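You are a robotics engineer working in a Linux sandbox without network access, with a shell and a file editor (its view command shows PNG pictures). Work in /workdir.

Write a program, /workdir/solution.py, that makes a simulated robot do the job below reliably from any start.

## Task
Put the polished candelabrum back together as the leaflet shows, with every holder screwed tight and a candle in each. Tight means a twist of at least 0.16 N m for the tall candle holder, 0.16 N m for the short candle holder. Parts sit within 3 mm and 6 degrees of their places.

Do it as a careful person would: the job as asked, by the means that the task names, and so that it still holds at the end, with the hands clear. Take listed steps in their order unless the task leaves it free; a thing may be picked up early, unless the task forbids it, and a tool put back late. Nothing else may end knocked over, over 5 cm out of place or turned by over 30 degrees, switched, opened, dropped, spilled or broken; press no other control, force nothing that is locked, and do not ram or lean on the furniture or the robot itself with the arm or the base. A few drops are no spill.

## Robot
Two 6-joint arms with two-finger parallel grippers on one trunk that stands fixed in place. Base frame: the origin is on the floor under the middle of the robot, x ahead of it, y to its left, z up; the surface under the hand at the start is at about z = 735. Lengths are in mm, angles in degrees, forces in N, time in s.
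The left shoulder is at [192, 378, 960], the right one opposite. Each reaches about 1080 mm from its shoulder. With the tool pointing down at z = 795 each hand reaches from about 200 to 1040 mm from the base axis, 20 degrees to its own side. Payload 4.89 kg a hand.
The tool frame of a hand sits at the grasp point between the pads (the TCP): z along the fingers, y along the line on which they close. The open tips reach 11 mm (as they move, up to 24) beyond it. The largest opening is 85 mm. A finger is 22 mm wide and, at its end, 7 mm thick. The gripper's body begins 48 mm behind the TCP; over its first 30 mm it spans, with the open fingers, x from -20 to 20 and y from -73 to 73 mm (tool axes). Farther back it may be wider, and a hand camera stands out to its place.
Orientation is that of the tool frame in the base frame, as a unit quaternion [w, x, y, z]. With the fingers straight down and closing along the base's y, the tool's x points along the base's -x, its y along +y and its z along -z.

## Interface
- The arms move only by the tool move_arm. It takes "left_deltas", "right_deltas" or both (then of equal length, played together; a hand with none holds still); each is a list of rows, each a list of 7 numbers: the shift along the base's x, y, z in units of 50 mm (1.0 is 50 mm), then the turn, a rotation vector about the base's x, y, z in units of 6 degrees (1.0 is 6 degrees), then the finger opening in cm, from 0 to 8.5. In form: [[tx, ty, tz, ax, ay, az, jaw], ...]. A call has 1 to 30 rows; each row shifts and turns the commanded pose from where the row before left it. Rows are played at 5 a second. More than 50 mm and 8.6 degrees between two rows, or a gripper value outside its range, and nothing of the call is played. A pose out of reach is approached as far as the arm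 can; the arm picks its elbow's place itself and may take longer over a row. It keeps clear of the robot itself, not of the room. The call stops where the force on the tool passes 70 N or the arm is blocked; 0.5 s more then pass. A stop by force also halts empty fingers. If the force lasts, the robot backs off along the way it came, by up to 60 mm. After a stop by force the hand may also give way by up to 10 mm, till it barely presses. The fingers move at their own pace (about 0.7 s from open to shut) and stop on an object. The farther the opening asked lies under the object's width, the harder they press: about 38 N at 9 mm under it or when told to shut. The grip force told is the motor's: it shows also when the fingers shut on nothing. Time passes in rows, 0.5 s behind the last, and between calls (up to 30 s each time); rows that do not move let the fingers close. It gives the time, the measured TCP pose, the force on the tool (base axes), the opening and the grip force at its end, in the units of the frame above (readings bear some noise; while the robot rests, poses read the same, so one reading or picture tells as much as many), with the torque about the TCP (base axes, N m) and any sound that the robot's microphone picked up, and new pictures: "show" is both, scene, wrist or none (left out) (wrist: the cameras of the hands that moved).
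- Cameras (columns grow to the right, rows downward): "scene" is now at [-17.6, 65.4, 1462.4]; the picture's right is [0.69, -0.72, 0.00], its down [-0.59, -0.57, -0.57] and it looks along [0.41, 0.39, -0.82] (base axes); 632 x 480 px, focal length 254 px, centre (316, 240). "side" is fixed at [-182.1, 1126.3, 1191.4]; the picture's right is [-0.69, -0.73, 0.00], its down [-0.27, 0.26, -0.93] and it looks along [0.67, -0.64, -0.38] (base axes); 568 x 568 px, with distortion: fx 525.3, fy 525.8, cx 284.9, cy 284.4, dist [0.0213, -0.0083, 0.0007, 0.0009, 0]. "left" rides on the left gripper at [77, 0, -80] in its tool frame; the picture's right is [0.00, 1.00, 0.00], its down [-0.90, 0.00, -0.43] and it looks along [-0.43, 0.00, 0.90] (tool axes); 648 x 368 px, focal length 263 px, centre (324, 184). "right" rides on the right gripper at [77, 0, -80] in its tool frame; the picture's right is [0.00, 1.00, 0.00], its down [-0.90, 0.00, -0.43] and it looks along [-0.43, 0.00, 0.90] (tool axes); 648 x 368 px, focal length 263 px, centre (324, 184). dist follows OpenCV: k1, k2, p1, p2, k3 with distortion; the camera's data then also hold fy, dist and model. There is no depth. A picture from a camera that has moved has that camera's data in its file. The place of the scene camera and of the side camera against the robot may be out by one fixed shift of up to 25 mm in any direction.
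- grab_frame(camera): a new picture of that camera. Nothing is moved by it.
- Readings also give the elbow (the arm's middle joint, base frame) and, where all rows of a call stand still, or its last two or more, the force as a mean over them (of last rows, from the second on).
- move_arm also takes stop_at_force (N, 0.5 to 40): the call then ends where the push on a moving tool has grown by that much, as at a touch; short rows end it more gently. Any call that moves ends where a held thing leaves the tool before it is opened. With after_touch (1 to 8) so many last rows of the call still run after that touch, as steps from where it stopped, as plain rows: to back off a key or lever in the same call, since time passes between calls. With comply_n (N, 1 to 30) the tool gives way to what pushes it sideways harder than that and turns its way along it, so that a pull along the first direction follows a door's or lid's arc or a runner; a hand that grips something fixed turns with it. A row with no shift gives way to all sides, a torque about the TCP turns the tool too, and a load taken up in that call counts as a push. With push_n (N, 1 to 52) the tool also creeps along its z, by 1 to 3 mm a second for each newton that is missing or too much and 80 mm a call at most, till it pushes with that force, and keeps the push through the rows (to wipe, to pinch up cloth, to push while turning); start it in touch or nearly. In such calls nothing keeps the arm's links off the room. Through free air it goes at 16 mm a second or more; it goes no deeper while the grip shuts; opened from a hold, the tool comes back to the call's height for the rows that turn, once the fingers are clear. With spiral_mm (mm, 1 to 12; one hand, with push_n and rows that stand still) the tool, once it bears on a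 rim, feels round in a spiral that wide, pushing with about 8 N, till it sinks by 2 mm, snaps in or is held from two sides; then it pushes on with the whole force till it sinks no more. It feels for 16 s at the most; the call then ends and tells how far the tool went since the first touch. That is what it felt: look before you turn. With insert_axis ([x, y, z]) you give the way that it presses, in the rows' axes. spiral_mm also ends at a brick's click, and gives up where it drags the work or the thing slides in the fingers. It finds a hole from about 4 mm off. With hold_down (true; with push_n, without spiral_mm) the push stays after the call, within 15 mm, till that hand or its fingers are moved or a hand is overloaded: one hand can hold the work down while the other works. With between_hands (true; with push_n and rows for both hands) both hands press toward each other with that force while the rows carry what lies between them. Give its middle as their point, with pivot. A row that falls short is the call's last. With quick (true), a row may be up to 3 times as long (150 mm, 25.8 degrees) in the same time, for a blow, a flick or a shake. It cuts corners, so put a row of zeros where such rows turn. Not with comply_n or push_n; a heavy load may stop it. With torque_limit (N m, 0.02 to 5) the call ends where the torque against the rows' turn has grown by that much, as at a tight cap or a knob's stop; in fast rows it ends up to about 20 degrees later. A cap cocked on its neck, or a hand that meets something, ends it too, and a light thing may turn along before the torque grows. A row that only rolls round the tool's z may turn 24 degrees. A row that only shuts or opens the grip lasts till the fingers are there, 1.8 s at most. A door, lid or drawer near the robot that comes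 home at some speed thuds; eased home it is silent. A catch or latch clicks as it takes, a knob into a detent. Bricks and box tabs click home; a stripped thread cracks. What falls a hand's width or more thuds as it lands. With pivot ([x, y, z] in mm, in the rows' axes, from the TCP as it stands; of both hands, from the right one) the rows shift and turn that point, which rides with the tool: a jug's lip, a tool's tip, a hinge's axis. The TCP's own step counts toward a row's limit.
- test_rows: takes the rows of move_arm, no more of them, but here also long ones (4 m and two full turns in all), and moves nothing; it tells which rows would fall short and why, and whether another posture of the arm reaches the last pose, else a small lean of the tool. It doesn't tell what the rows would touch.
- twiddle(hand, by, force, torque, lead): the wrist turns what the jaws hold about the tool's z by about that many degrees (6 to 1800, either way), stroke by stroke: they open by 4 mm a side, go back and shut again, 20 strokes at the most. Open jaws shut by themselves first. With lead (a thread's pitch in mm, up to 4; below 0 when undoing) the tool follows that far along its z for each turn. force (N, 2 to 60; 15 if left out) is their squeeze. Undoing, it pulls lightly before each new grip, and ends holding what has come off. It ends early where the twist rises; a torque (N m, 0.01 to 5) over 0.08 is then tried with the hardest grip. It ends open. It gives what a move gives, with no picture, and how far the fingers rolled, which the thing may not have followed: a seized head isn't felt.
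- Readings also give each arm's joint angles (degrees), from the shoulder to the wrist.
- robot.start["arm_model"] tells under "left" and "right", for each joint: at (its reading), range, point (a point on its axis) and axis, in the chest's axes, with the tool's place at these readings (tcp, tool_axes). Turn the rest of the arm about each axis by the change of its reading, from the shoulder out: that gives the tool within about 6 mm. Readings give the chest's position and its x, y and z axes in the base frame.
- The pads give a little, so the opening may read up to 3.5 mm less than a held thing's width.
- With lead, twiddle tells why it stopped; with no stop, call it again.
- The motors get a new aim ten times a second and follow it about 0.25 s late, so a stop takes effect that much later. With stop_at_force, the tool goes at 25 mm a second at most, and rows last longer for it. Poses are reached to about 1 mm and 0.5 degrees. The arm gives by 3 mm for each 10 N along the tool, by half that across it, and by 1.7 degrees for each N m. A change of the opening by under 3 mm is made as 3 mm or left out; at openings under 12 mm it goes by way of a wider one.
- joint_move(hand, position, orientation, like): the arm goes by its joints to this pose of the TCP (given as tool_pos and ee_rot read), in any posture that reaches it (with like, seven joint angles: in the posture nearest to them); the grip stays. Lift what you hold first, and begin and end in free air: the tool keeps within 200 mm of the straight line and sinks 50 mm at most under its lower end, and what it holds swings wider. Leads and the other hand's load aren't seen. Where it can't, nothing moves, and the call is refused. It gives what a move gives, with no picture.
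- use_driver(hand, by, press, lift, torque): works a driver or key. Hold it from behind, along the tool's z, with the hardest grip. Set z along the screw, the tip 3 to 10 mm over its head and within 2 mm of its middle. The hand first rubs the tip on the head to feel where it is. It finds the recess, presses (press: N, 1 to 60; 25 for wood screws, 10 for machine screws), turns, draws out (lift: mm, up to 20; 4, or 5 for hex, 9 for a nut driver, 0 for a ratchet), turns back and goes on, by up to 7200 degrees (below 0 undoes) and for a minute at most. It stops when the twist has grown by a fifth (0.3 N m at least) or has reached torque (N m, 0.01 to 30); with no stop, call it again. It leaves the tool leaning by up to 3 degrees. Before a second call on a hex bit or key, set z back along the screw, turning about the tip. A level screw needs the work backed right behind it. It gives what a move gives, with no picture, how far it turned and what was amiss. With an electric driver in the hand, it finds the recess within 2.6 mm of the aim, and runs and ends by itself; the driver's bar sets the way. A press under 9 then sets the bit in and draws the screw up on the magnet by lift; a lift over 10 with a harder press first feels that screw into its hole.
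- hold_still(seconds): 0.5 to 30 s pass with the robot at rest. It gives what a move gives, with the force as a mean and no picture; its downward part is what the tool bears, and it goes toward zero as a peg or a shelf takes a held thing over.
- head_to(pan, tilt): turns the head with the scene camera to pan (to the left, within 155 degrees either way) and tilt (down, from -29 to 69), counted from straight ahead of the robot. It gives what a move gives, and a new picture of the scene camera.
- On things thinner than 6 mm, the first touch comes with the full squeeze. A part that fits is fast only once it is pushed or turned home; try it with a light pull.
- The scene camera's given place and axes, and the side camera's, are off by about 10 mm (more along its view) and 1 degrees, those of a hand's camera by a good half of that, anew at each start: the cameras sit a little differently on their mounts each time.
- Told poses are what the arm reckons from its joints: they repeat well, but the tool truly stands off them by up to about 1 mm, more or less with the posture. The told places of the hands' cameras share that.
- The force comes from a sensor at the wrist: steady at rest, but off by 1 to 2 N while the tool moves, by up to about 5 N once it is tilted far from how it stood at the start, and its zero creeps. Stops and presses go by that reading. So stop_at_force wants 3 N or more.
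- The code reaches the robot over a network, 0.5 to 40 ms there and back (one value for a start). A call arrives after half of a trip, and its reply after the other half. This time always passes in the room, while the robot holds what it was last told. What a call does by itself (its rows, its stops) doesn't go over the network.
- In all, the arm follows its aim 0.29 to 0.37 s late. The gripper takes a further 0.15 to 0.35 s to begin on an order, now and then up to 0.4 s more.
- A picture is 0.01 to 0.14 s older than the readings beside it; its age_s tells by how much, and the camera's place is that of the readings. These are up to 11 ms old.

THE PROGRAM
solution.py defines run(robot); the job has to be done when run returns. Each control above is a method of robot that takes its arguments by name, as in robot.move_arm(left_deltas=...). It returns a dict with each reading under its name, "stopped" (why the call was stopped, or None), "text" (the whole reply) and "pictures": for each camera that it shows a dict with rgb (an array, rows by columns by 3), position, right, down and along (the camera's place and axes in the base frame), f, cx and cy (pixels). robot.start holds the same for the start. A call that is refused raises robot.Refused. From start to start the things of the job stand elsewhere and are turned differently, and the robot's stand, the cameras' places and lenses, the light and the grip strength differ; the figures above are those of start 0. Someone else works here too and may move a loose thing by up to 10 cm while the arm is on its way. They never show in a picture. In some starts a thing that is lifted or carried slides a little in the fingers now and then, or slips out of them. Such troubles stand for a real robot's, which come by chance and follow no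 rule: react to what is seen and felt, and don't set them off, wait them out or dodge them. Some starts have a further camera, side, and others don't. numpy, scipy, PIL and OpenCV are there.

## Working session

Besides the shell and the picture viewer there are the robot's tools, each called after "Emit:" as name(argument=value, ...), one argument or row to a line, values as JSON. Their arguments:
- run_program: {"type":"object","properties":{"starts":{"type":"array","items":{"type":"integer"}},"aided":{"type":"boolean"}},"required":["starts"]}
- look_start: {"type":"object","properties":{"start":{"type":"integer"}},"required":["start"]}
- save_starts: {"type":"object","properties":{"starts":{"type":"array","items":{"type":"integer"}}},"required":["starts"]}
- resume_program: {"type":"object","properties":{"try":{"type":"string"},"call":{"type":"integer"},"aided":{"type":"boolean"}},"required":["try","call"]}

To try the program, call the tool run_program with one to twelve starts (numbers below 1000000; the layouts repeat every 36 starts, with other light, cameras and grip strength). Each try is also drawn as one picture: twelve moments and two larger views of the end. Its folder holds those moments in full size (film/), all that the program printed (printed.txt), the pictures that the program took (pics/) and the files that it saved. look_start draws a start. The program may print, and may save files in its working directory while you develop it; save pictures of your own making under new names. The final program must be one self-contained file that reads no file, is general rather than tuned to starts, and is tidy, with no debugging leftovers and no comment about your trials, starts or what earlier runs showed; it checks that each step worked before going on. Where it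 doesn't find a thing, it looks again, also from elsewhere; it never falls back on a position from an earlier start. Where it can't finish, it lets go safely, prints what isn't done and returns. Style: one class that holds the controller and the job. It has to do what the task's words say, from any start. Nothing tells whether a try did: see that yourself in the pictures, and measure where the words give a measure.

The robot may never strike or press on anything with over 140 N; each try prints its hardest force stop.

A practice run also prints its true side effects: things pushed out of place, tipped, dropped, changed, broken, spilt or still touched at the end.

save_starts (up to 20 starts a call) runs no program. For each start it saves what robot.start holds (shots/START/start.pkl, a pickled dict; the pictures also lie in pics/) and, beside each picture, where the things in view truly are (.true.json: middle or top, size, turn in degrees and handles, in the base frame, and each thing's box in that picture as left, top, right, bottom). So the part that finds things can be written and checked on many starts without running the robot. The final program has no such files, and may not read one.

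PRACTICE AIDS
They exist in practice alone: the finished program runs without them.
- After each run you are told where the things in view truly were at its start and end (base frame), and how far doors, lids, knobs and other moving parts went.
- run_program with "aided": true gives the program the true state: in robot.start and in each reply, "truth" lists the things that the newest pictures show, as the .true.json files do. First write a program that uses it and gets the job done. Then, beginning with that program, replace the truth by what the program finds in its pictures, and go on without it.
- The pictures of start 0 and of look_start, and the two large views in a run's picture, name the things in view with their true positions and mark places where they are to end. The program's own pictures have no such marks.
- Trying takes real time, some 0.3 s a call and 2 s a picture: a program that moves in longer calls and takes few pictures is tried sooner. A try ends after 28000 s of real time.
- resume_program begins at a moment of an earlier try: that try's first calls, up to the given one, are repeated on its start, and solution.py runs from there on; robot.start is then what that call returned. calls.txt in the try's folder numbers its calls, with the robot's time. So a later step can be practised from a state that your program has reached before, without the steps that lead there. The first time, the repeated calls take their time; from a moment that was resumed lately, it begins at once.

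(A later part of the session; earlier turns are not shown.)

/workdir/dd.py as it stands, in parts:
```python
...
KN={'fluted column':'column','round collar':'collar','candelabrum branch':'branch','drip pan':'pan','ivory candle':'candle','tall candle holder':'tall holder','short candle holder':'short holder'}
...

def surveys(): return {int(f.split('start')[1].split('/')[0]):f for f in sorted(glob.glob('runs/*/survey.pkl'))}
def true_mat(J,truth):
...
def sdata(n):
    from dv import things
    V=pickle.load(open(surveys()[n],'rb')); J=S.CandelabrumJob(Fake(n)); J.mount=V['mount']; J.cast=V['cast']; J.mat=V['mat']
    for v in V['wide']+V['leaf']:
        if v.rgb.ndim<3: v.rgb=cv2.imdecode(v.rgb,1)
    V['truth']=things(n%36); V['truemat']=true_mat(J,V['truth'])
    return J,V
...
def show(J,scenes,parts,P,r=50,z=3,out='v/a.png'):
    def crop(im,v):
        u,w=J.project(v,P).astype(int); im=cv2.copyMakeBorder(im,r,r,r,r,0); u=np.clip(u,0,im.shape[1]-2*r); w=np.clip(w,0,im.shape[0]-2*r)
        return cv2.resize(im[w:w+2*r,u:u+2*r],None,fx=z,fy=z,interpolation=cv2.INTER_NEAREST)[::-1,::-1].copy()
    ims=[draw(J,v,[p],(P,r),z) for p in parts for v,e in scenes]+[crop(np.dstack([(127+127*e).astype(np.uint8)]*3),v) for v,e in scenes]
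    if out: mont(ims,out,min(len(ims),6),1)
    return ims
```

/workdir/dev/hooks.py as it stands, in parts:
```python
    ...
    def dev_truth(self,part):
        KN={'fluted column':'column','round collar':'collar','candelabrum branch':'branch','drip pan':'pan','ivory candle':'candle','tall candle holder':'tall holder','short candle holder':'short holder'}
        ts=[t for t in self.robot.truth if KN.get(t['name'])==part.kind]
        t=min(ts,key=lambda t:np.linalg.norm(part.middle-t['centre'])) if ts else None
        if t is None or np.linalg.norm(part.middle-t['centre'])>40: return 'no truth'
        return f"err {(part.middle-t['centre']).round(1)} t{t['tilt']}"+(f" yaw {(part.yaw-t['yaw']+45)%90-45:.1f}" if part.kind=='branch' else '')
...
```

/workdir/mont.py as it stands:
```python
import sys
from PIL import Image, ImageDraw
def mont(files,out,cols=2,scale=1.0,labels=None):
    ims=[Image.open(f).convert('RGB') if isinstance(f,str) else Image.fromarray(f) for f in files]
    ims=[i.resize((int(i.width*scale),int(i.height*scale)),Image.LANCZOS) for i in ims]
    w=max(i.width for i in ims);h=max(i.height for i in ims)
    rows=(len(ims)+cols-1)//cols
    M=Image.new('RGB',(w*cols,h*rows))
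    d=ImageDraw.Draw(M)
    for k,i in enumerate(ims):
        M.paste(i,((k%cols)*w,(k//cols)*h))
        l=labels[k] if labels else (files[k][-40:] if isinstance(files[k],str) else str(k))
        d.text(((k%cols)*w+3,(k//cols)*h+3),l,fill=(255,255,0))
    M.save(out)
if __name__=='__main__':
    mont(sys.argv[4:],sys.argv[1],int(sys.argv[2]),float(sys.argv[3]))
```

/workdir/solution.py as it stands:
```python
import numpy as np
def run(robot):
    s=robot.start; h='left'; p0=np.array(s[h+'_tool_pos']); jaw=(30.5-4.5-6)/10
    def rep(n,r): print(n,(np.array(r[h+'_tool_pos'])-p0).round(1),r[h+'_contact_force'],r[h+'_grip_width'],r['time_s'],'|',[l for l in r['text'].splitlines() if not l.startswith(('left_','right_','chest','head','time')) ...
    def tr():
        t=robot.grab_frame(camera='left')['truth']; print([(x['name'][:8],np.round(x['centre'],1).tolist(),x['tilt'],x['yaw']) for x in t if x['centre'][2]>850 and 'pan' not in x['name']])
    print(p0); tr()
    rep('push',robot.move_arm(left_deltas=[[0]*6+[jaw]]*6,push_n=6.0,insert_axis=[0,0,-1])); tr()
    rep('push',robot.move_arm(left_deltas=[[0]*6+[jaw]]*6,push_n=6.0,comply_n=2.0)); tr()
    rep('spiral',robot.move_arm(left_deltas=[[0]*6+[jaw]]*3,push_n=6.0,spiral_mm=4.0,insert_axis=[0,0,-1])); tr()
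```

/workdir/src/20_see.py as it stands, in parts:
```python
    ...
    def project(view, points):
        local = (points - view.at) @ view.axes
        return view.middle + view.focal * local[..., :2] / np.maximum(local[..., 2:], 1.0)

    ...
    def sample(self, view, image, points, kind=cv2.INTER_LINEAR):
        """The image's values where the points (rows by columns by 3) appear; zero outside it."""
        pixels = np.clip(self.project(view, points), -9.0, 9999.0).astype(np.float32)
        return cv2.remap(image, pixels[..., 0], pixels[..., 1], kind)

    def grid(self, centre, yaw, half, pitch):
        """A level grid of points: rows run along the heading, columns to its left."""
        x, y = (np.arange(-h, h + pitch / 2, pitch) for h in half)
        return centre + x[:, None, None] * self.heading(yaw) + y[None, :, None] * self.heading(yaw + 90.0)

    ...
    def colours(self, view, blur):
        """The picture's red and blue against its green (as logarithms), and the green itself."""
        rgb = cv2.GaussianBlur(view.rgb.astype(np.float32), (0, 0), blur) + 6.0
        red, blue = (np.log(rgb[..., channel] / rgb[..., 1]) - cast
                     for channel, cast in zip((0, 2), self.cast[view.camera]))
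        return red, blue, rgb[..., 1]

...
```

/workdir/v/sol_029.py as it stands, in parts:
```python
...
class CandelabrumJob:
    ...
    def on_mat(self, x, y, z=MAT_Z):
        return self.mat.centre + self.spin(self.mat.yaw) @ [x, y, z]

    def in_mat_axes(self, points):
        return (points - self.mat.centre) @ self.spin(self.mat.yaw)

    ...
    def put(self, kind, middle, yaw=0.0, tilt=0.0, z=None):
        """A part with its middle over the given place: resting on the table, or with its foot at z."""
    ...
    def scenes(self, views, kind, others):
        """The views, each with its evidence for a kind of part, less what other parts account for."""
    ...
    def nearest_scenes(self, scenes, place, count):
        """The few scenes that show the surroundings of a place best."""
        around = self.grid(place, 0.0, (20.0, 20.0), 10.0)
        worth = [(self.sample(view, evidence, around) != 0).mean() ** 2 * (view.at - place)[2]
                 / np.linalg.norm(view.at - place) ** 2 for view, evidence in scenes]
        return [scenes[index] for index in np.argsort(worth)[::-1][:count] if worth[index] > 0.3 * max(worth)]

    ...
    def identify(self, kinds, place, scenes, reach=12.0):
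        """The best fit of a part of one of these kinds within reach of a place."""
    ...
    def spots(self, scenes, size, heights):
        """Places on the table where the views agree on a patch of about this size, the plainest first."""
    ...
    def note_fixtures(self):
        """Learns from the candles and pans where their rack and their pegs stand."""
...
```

```bash
cd /workdir && cp v/sol_029.py solution.py; grep -h -A2 "left the tool" runs/02[5-9]_*/log.txt | grep -v "^--" | cut -c1-110 | paste - - - | awk '{$1=$1};1' | sed 's/the held thing left the tool; the commanded pose is now.*\[/[/' | cut -c1-200; echo; grep -H -A1 TROUBLE runs/02[6-9]_*/log.txt | grep -v "^--" | paste - - | sed 's/runs.//; s/.log.txt:\[[^]]*\]//; s/runs.*txt-//' | sort | uniq -c
cat > t34.py <<'E'
from dd import *
n=int(sys.argv[1]); kind=sys.argv[2]
J,V=sdata(n); J.leaflet=V['leaflet']; J.parts=[p for p in V['parts'] if p.kind!=kind or len(sys.argv)>3]; J.note_fixtures()
P=J.on_mat(*map(float,sys.argv[3:5]),757) if len(sys.argv)>3 else np.array([t for t in V['truth'] if KN.get(t['name'])==kind][0]['centre'],float)
sc=J.scenes(V['wide'],kind,J.parts)
ns=J.nearest_scenes(sc,P,5)
fit=J.identify([kind],P,ns); print(J.in_mat_axes(P),fit and (J.in_mat_axes(fit.middle),fit.tilt,fit.yaw-J.mat.yaw,fit.gain,fit.merit,fit.match))
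show(J,ns,[fit or J.put(kind,P)],P,40,4)
print(J.in_mat_axes(J.spots(sc,14,[750,762,774,786,798])[:16]).round()[:,:2].tolist())
E
OMP_NUM_THREADS=1 python3 t34.py 389 collar
```

```text
STOPPED #276 stopped in row 18 (right hand): [722 #276 p90] TROUBLE the right hand was stopped on its way assemble>fit>travel
STOPPED #311 stopped in row 10 (left hand): [733 #311 p111] TROUBLE the left hand was stopped on its way assemble>fit>choose>inspect>close_views>look>look_from><genexpr>>travel
STOPPED #200 stopped in row 7 (left hand): [502 #200 p72] TROUBLE the left hand was stopped on its way assemble>fit>choose>look_for>search>overview>look>look_from><genexpr>>travel
STOPPED #283 stopped in row 8 (right hand): [803 #283 p88] TROUBLE the right hand was stopped on its way assemble>fit>travel
STOPPED #402 stopped in row 5 (left hand): [1182 #402 p118] TROUBLE the short holder slipped out assemble>fit>choose>shift>pick
STOPPED #562 stopped in row 5 (right hand): [1756 #563 p154] TROUBLE the short holder slipped out assemble>fit>choose>shift>pick
STOPPED #390 stopped in row 1 (left hand): [1240 #390 p109] TROUBLE the short holder slipped out assemble>fit>choose>shift>pick
STOPPED #414 stopped in row 1 (right hand): [1230 #414 p124] TROUBLE the short holder slipped out or got caught persist>fit>choose>shift>pick
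STOPPED #159 stopped in row 5 (right hand): [374 #159 p51] TROUBLE the tall holder slipped out or got caught persist>fit>choose>shift>pick
STOPPED #149 stopped in row 5 (left hand): [328 #149 p47] TROUBLE the branch slipped out or got caught persist>fit>pick
STOPPED #113 stopped in row 5 (left hand): [263 #113 p39] TROUBLE the tall holder slipped out or got caught persist>fit>make_room>shift>pick
STOPPED #134 stopped in row 5 (right hand): [292 #134 p48] TROUBLE the tall holder slipped out or got caught persist>fit>choose>shift>pick

      1 026_start1 TROUBLE the column was not caught	    assemble>fit
      2 026_start17 TROUBLE there is no way to take the collar	    assemble>fit>choose
      5 026_start2 TROUBLE the branch was not caught	    assemble>fit
      5 026_start6 TROUBLE there is no way to take the short holder	    assemble>fit>choose
      1 026_start7 TROUBLE the tall holder was not caught	    assemble>fit
      1 027_start10 TROUBLE the branch slipped out	    assemble>fit>pick
      1 027_start10 TROUBLE the left hand was stopped on its way	    assemble>fit>choose>inspect>close_views>look>look_from><genexpr>>travel
      1 027_start11 TROUBLE the short holder did not go onto its place	    assemble>fit
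      3 027_start12 TROUBLE no branch could be found and stood up	    assemble>fit>choose
      1 027_start12 TROUBLE the branch slipped out	    assemble>fit>pick
      1 027_start12 TROUBLE the left hand was stopped on its way	    assemble>fit>choose>look_for>search>overview>look>look_from><genexpr>>travel
      5 027_start31 TROUBLE there is no way to take the column	    assemble>fit>choose
      1 027_start4 TROUBLE the right hand was stopped on its way	    assemble>fit>travel
      2 027_start4 TROUBLE the short holder slipped out	    assemble>fit>choose>shift>pick
      8 027_start6 TROUBLE no short holder could be found and stood up	    assemble>fit>choose
      1 027_start6 TROUBLE the short holder slipped out	    assemble>fit>choose>shift>pick
      5 027_start8 TROUBLE no tall holder could be found and stood up	    assemble>fit>choose
      1 028_start12 TROUBLE the short holder did not go onto its place	    persist>fit
      1 028_start13 TROUBLE the short holder did not go onto its place	    persist>fit
      6 028_start16 TROUBLE no short holder is to be found	    persist>fit>choose>look_for
      1 028_start16 TROUBLE the short holder slipped out or got caught	    persist>fit>choose>shift>pick
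      1 028_start16 TROUBLE the tall holder was not caught	    persist>fit
      6 028_start31 TROUBLE no short holder is to be found	    persist>fit>choose>look_for
      1 028_start6 TROUBLE the tall holder slipped out or got caught	    persist>fit>choose>shift>pick
      1 028_start8 TROUBLE the column did not go onto its place	    persist>fit
      6 029_start383 TROUBLE the collar was not caught	    persist>fit
      1 029_start386 TROUBLE the branch slipped out or got caught	    persist>fit>pick
      5 029_start388 TROUBLE the short holder did not go onto its place	    persist>fit
      1 029_start388 TROUBLE the short holder does not sit on its place	    persist>fit
      1 029_start388 TROUBLE the tall holder slipped out or got caught	    persist>fit>make_room>shift>pick
      6 029_start389 TROUBLE no collar is to be found	    persist>fit>choose>look_for
      1 029_start390 TROUBLE the tall holder slipped out or got caught	    persist>fit>choose>shift>pick
[166.87 -33.69 750.  ] None
[[159.0, -33.0], [318.0, 189.0], [87.0, -192.0], [87.0, -315.0], [87.0, -258.0], [105.0, -315.0], [87.0, -126.0], [84.0, -354.0], [87.0, -87.0]]
```

View /workdir/v/a.png

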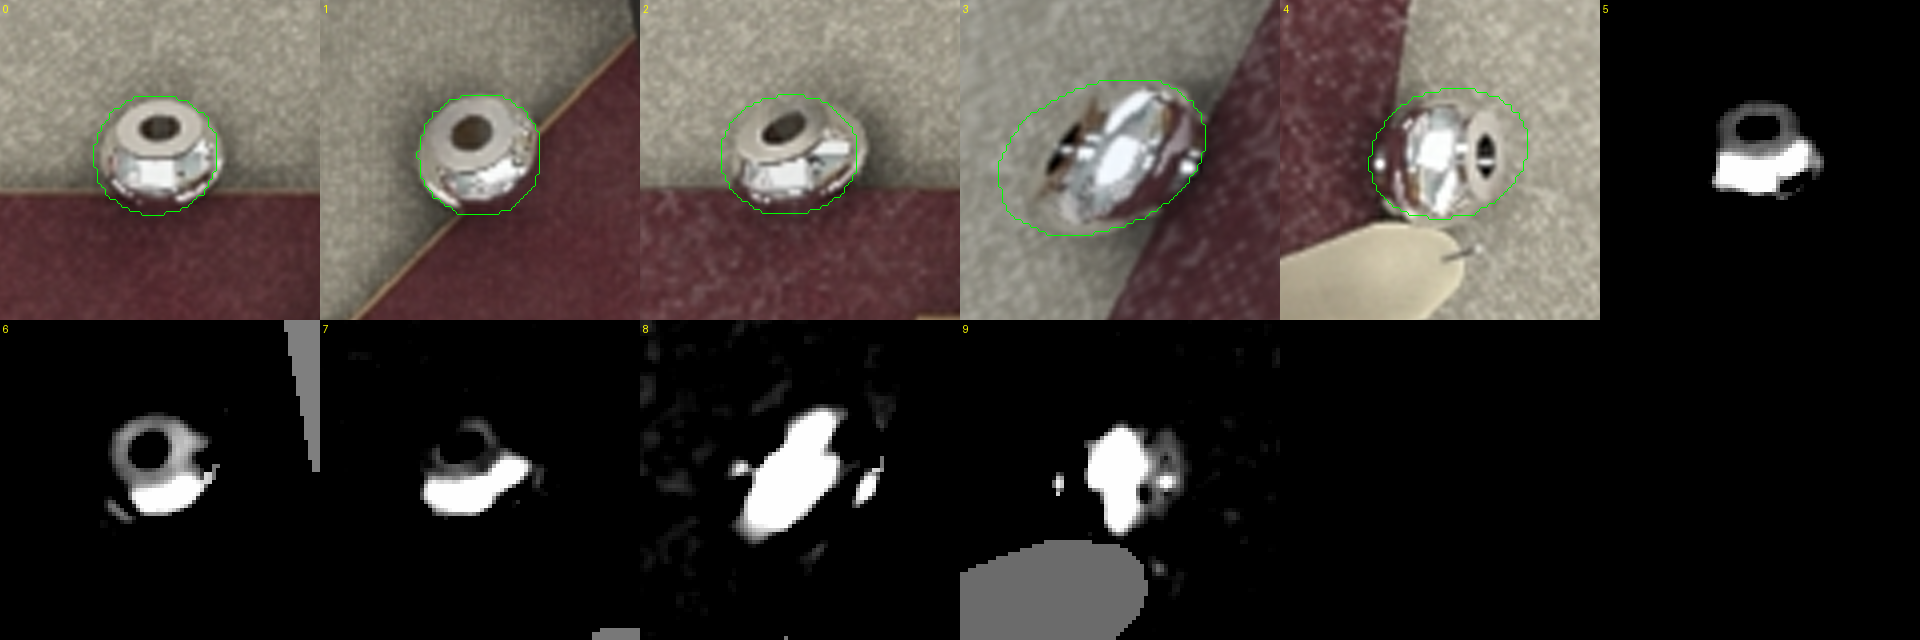

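```bash
cd /workdir && cat > t36.py <<'E'
from dd import *
ims=[]
for n,P in ((389,(167,-34)),(10,(210,-60)),(11,(191,-158)),(17,(249,-273)),(18,(158,-98)),(2,None),(386,(205,-90)),(387,(200,-190))):
    J,V=sdata(n); J.leaflet=V['leaflet']
    if P is None:
        L=[l for l in open(surveys()[n].replace('survey.pkl','log.txt')) if 'inspect short' in l and 'no truth' in l]; print(L[0][:80]); P=[float(x) for x in L[0].split('holder [')[1].split(']')[0].split()][:2]
    P=J.on_mat(*P,752); sc=J.nearest_scenes(J.scenes(V['wide'],'collar',[]),P,2)
    for v,e in sc[:1]:
        red,blue,green=J.colours(v,0.7); w=(np.exp(red)-np.minimum(1,np.exp(blue)))*green/(green+54)
        g=cv2.GaussianBlur(v.rgb.astype(np.float32).mean(2),(0,0),1.0); lg=np.log(g+10)
        con=np.sqrt(cv2.GaussianBlur((lg-cv2.GaussianBlur(lg,(0,0),2.5))**2,(0,0),1.5))
        bg=cv2.medianBlur(np.clip(w*400,0,255).astype(np.uint8),61)/400.
        u,y=J.project(v,P).astype(int); r=45
        def crop(im):
            im=np.clip(im,0,255).astype(np.uint8); im=np.dstack([im]*3) if im.ndim==2 else im
            return cv2.resize(cv2.copyMakeBorder(im,r,r,r,r,0)[y:y+2*r,u:u+2*r],None,fx=2.6,fy=2.6,interpolation=cv2.INTER_NEAREST)[::-1,::-1].copy()
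        ims+=[crop(v.rgb),crop(127+127*e),crop(255-w*1500),crop(con*1500)]
        Q=J.grid(J.on_mat(200,-120,735),J.mat.yaw,(25,120),3.); ws=J.sample(v,w,Q); print(n,v.camera,'runner warmth',np.percentile(ws[ws!=0],[10,25,50,75]).round(3),'red',np.median(J.sample(v,red,Q)).round(3),'blue',np.median(J.sample(v,blue,Q)).round(3),'con',np.median(J.sample(v,con,Q)).round(3))
mont(ims,'v/a.png',8,1)
E
OMP_NUM_THREADS=1 python3 t36.py
```

```text
389 right runner warmth [0.08 0.09 0.09 0.09] red 0.03 blue -0.093 con 0.02
10 right runner warmth [0.   0.01 0.06 0.09] red 0.027 blue -0.062 con 0.034
11 right runner warmth [0.07 0.08 0.09 0.09] red 0.029 blue -0.092 con 0.017
17 left runner warmth [0.08 0.09 0.09 0.1 ] red 0.032 blue -0.099 con 0.015
18 left runner warmth [0.07 0.08 0.08 0.09] red 0.023 blue -0.094 con 0.018
[1586 #500 p139] inspect short holder [204.  46. 750.] t 87 y -164 d [ 0.6 -0.1 
2 right runner warmth [0.08 0.09 0.1  0.1 ] red 0.033 blue -0.1 con 0.016
386 left runner warmth [0.09 0.09 0.1  0.1 ] red 0.036 blue -0.107 con 0.018
387 left runner warmth [0.09 0.09 0.09 0.1 ] red 0.034 blue -0.097 con 0.012
```

View /workdir/v/a.png

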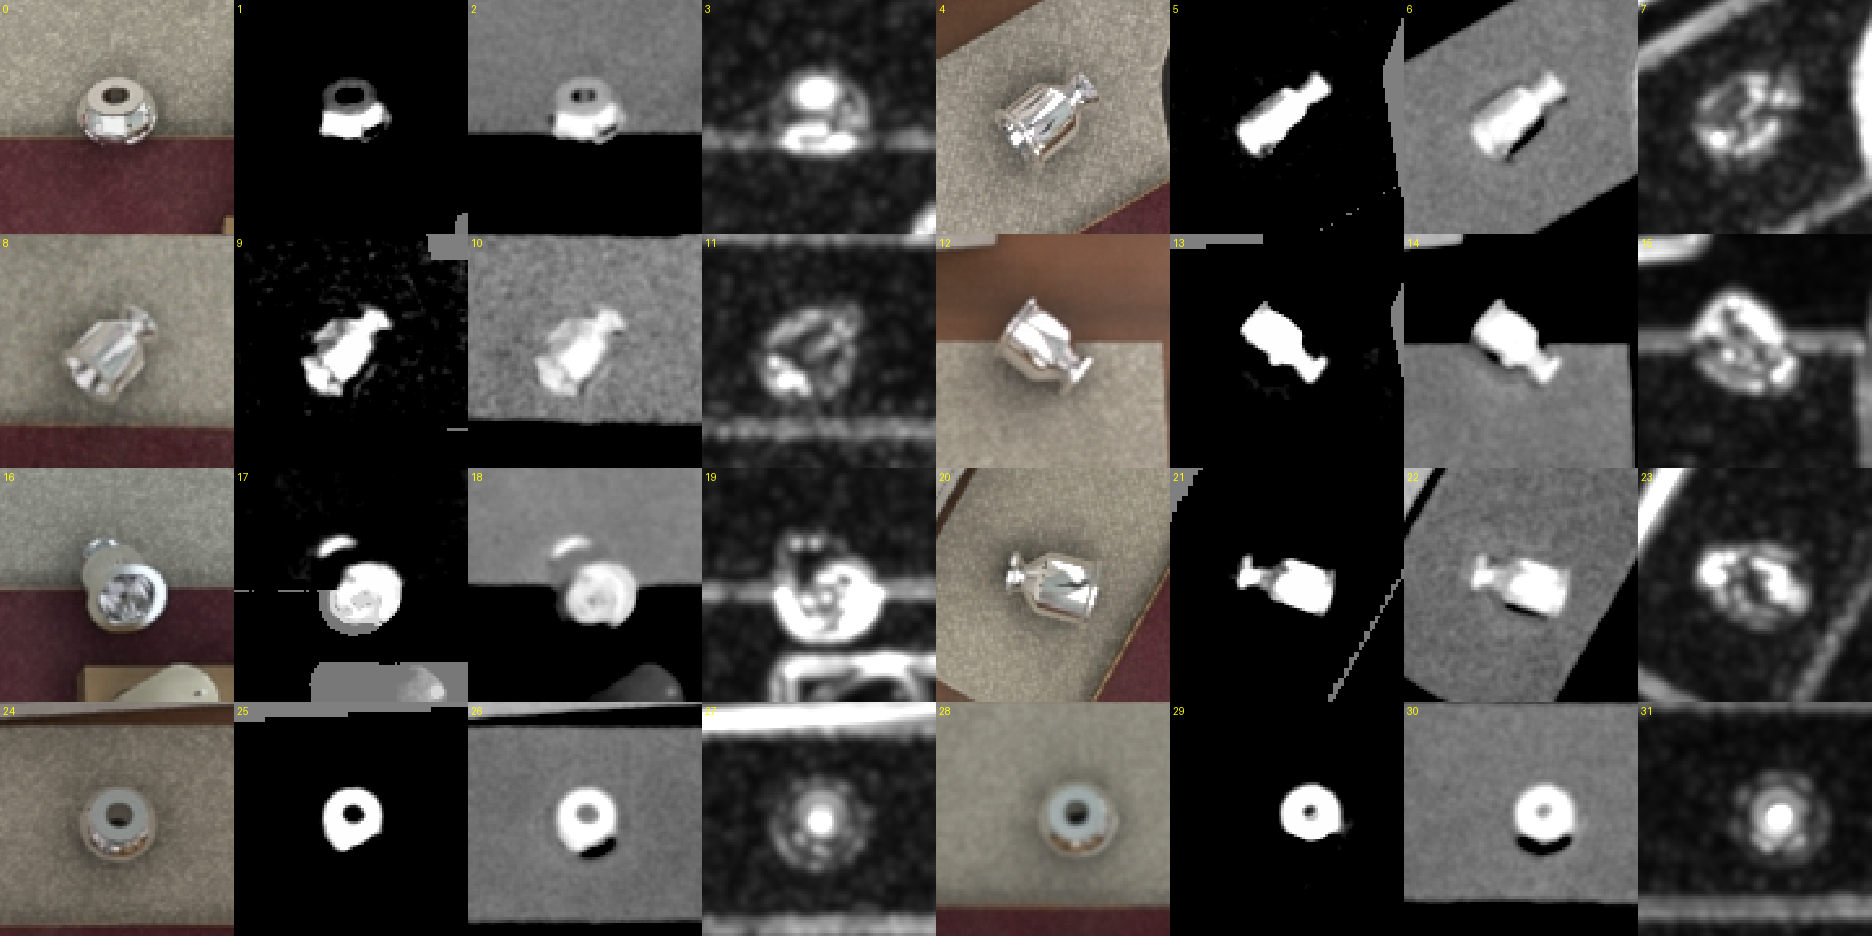

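```bash
cd /workdir; ls; wc -l src/*.py dev/hooks.py; cat build.sh; cat ed.py
```

```text
build.sh
cal1.py
cal2.py
dd.py
dev
dv.py
e1.py
ed.py
kin.py
m2.py
m3.py
m4.py
m5.py
meas.py
mont.py
pics
pp.py
rr.py
runs
shots
solution.py
sp.py
src
st.py
start0
t1.py
t10.py
t11.py
t12.py
t13.py
t14.py
t15.py
t16.py
t17.py
t18.py
t19.py
t2.py
t20.py
t21.py
t22.py
t23.py
t24.py
t25.py
t26.py
t27.py
t28.py
t29.py
t3.py
t30.py
t31.py
t32.py
t33.py
t34.py
t35.py
t36.py
t4.py
t5.py
t6.py
t7.py
t8.py
t9.py
tab.py
tab.txt
tab2.py
v
   103 src/00_head.py
   428 src/10_motion.py
   320 src/20_see.py
   365 src/30_parts.py
   316 src/40_handle.py
   258 src/50_job.py
    50 dev/hooks.py
  1840 total
#!/bin/bash
cat src/00_head.py src/10_motion.py src/20_see.py src/30_parts.py src/40_handle.py src/50_job.py "${@:-dev/hooks.py}" > solution.py
python3 -c "import ast;ast.parse(open('solution.py').read())"
def sub(f,a,b):
    s=open(f).read(); assert s.count(a)==1,(f,a,s.count(a)); open(f,'w').write(s.replace(a,b))
def cut(f,a,b,new):
    s=open(f).read(); i=s.index(a); j=s.index(b,i) if b else len(s); open(f,'w').write(s[:i]+new+s[j:])
H,M,E,P,D,J=('src/'+n+'.py' for n in('00_head','10_motion','20_see','30_parts','40_handle','50_job'))
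```

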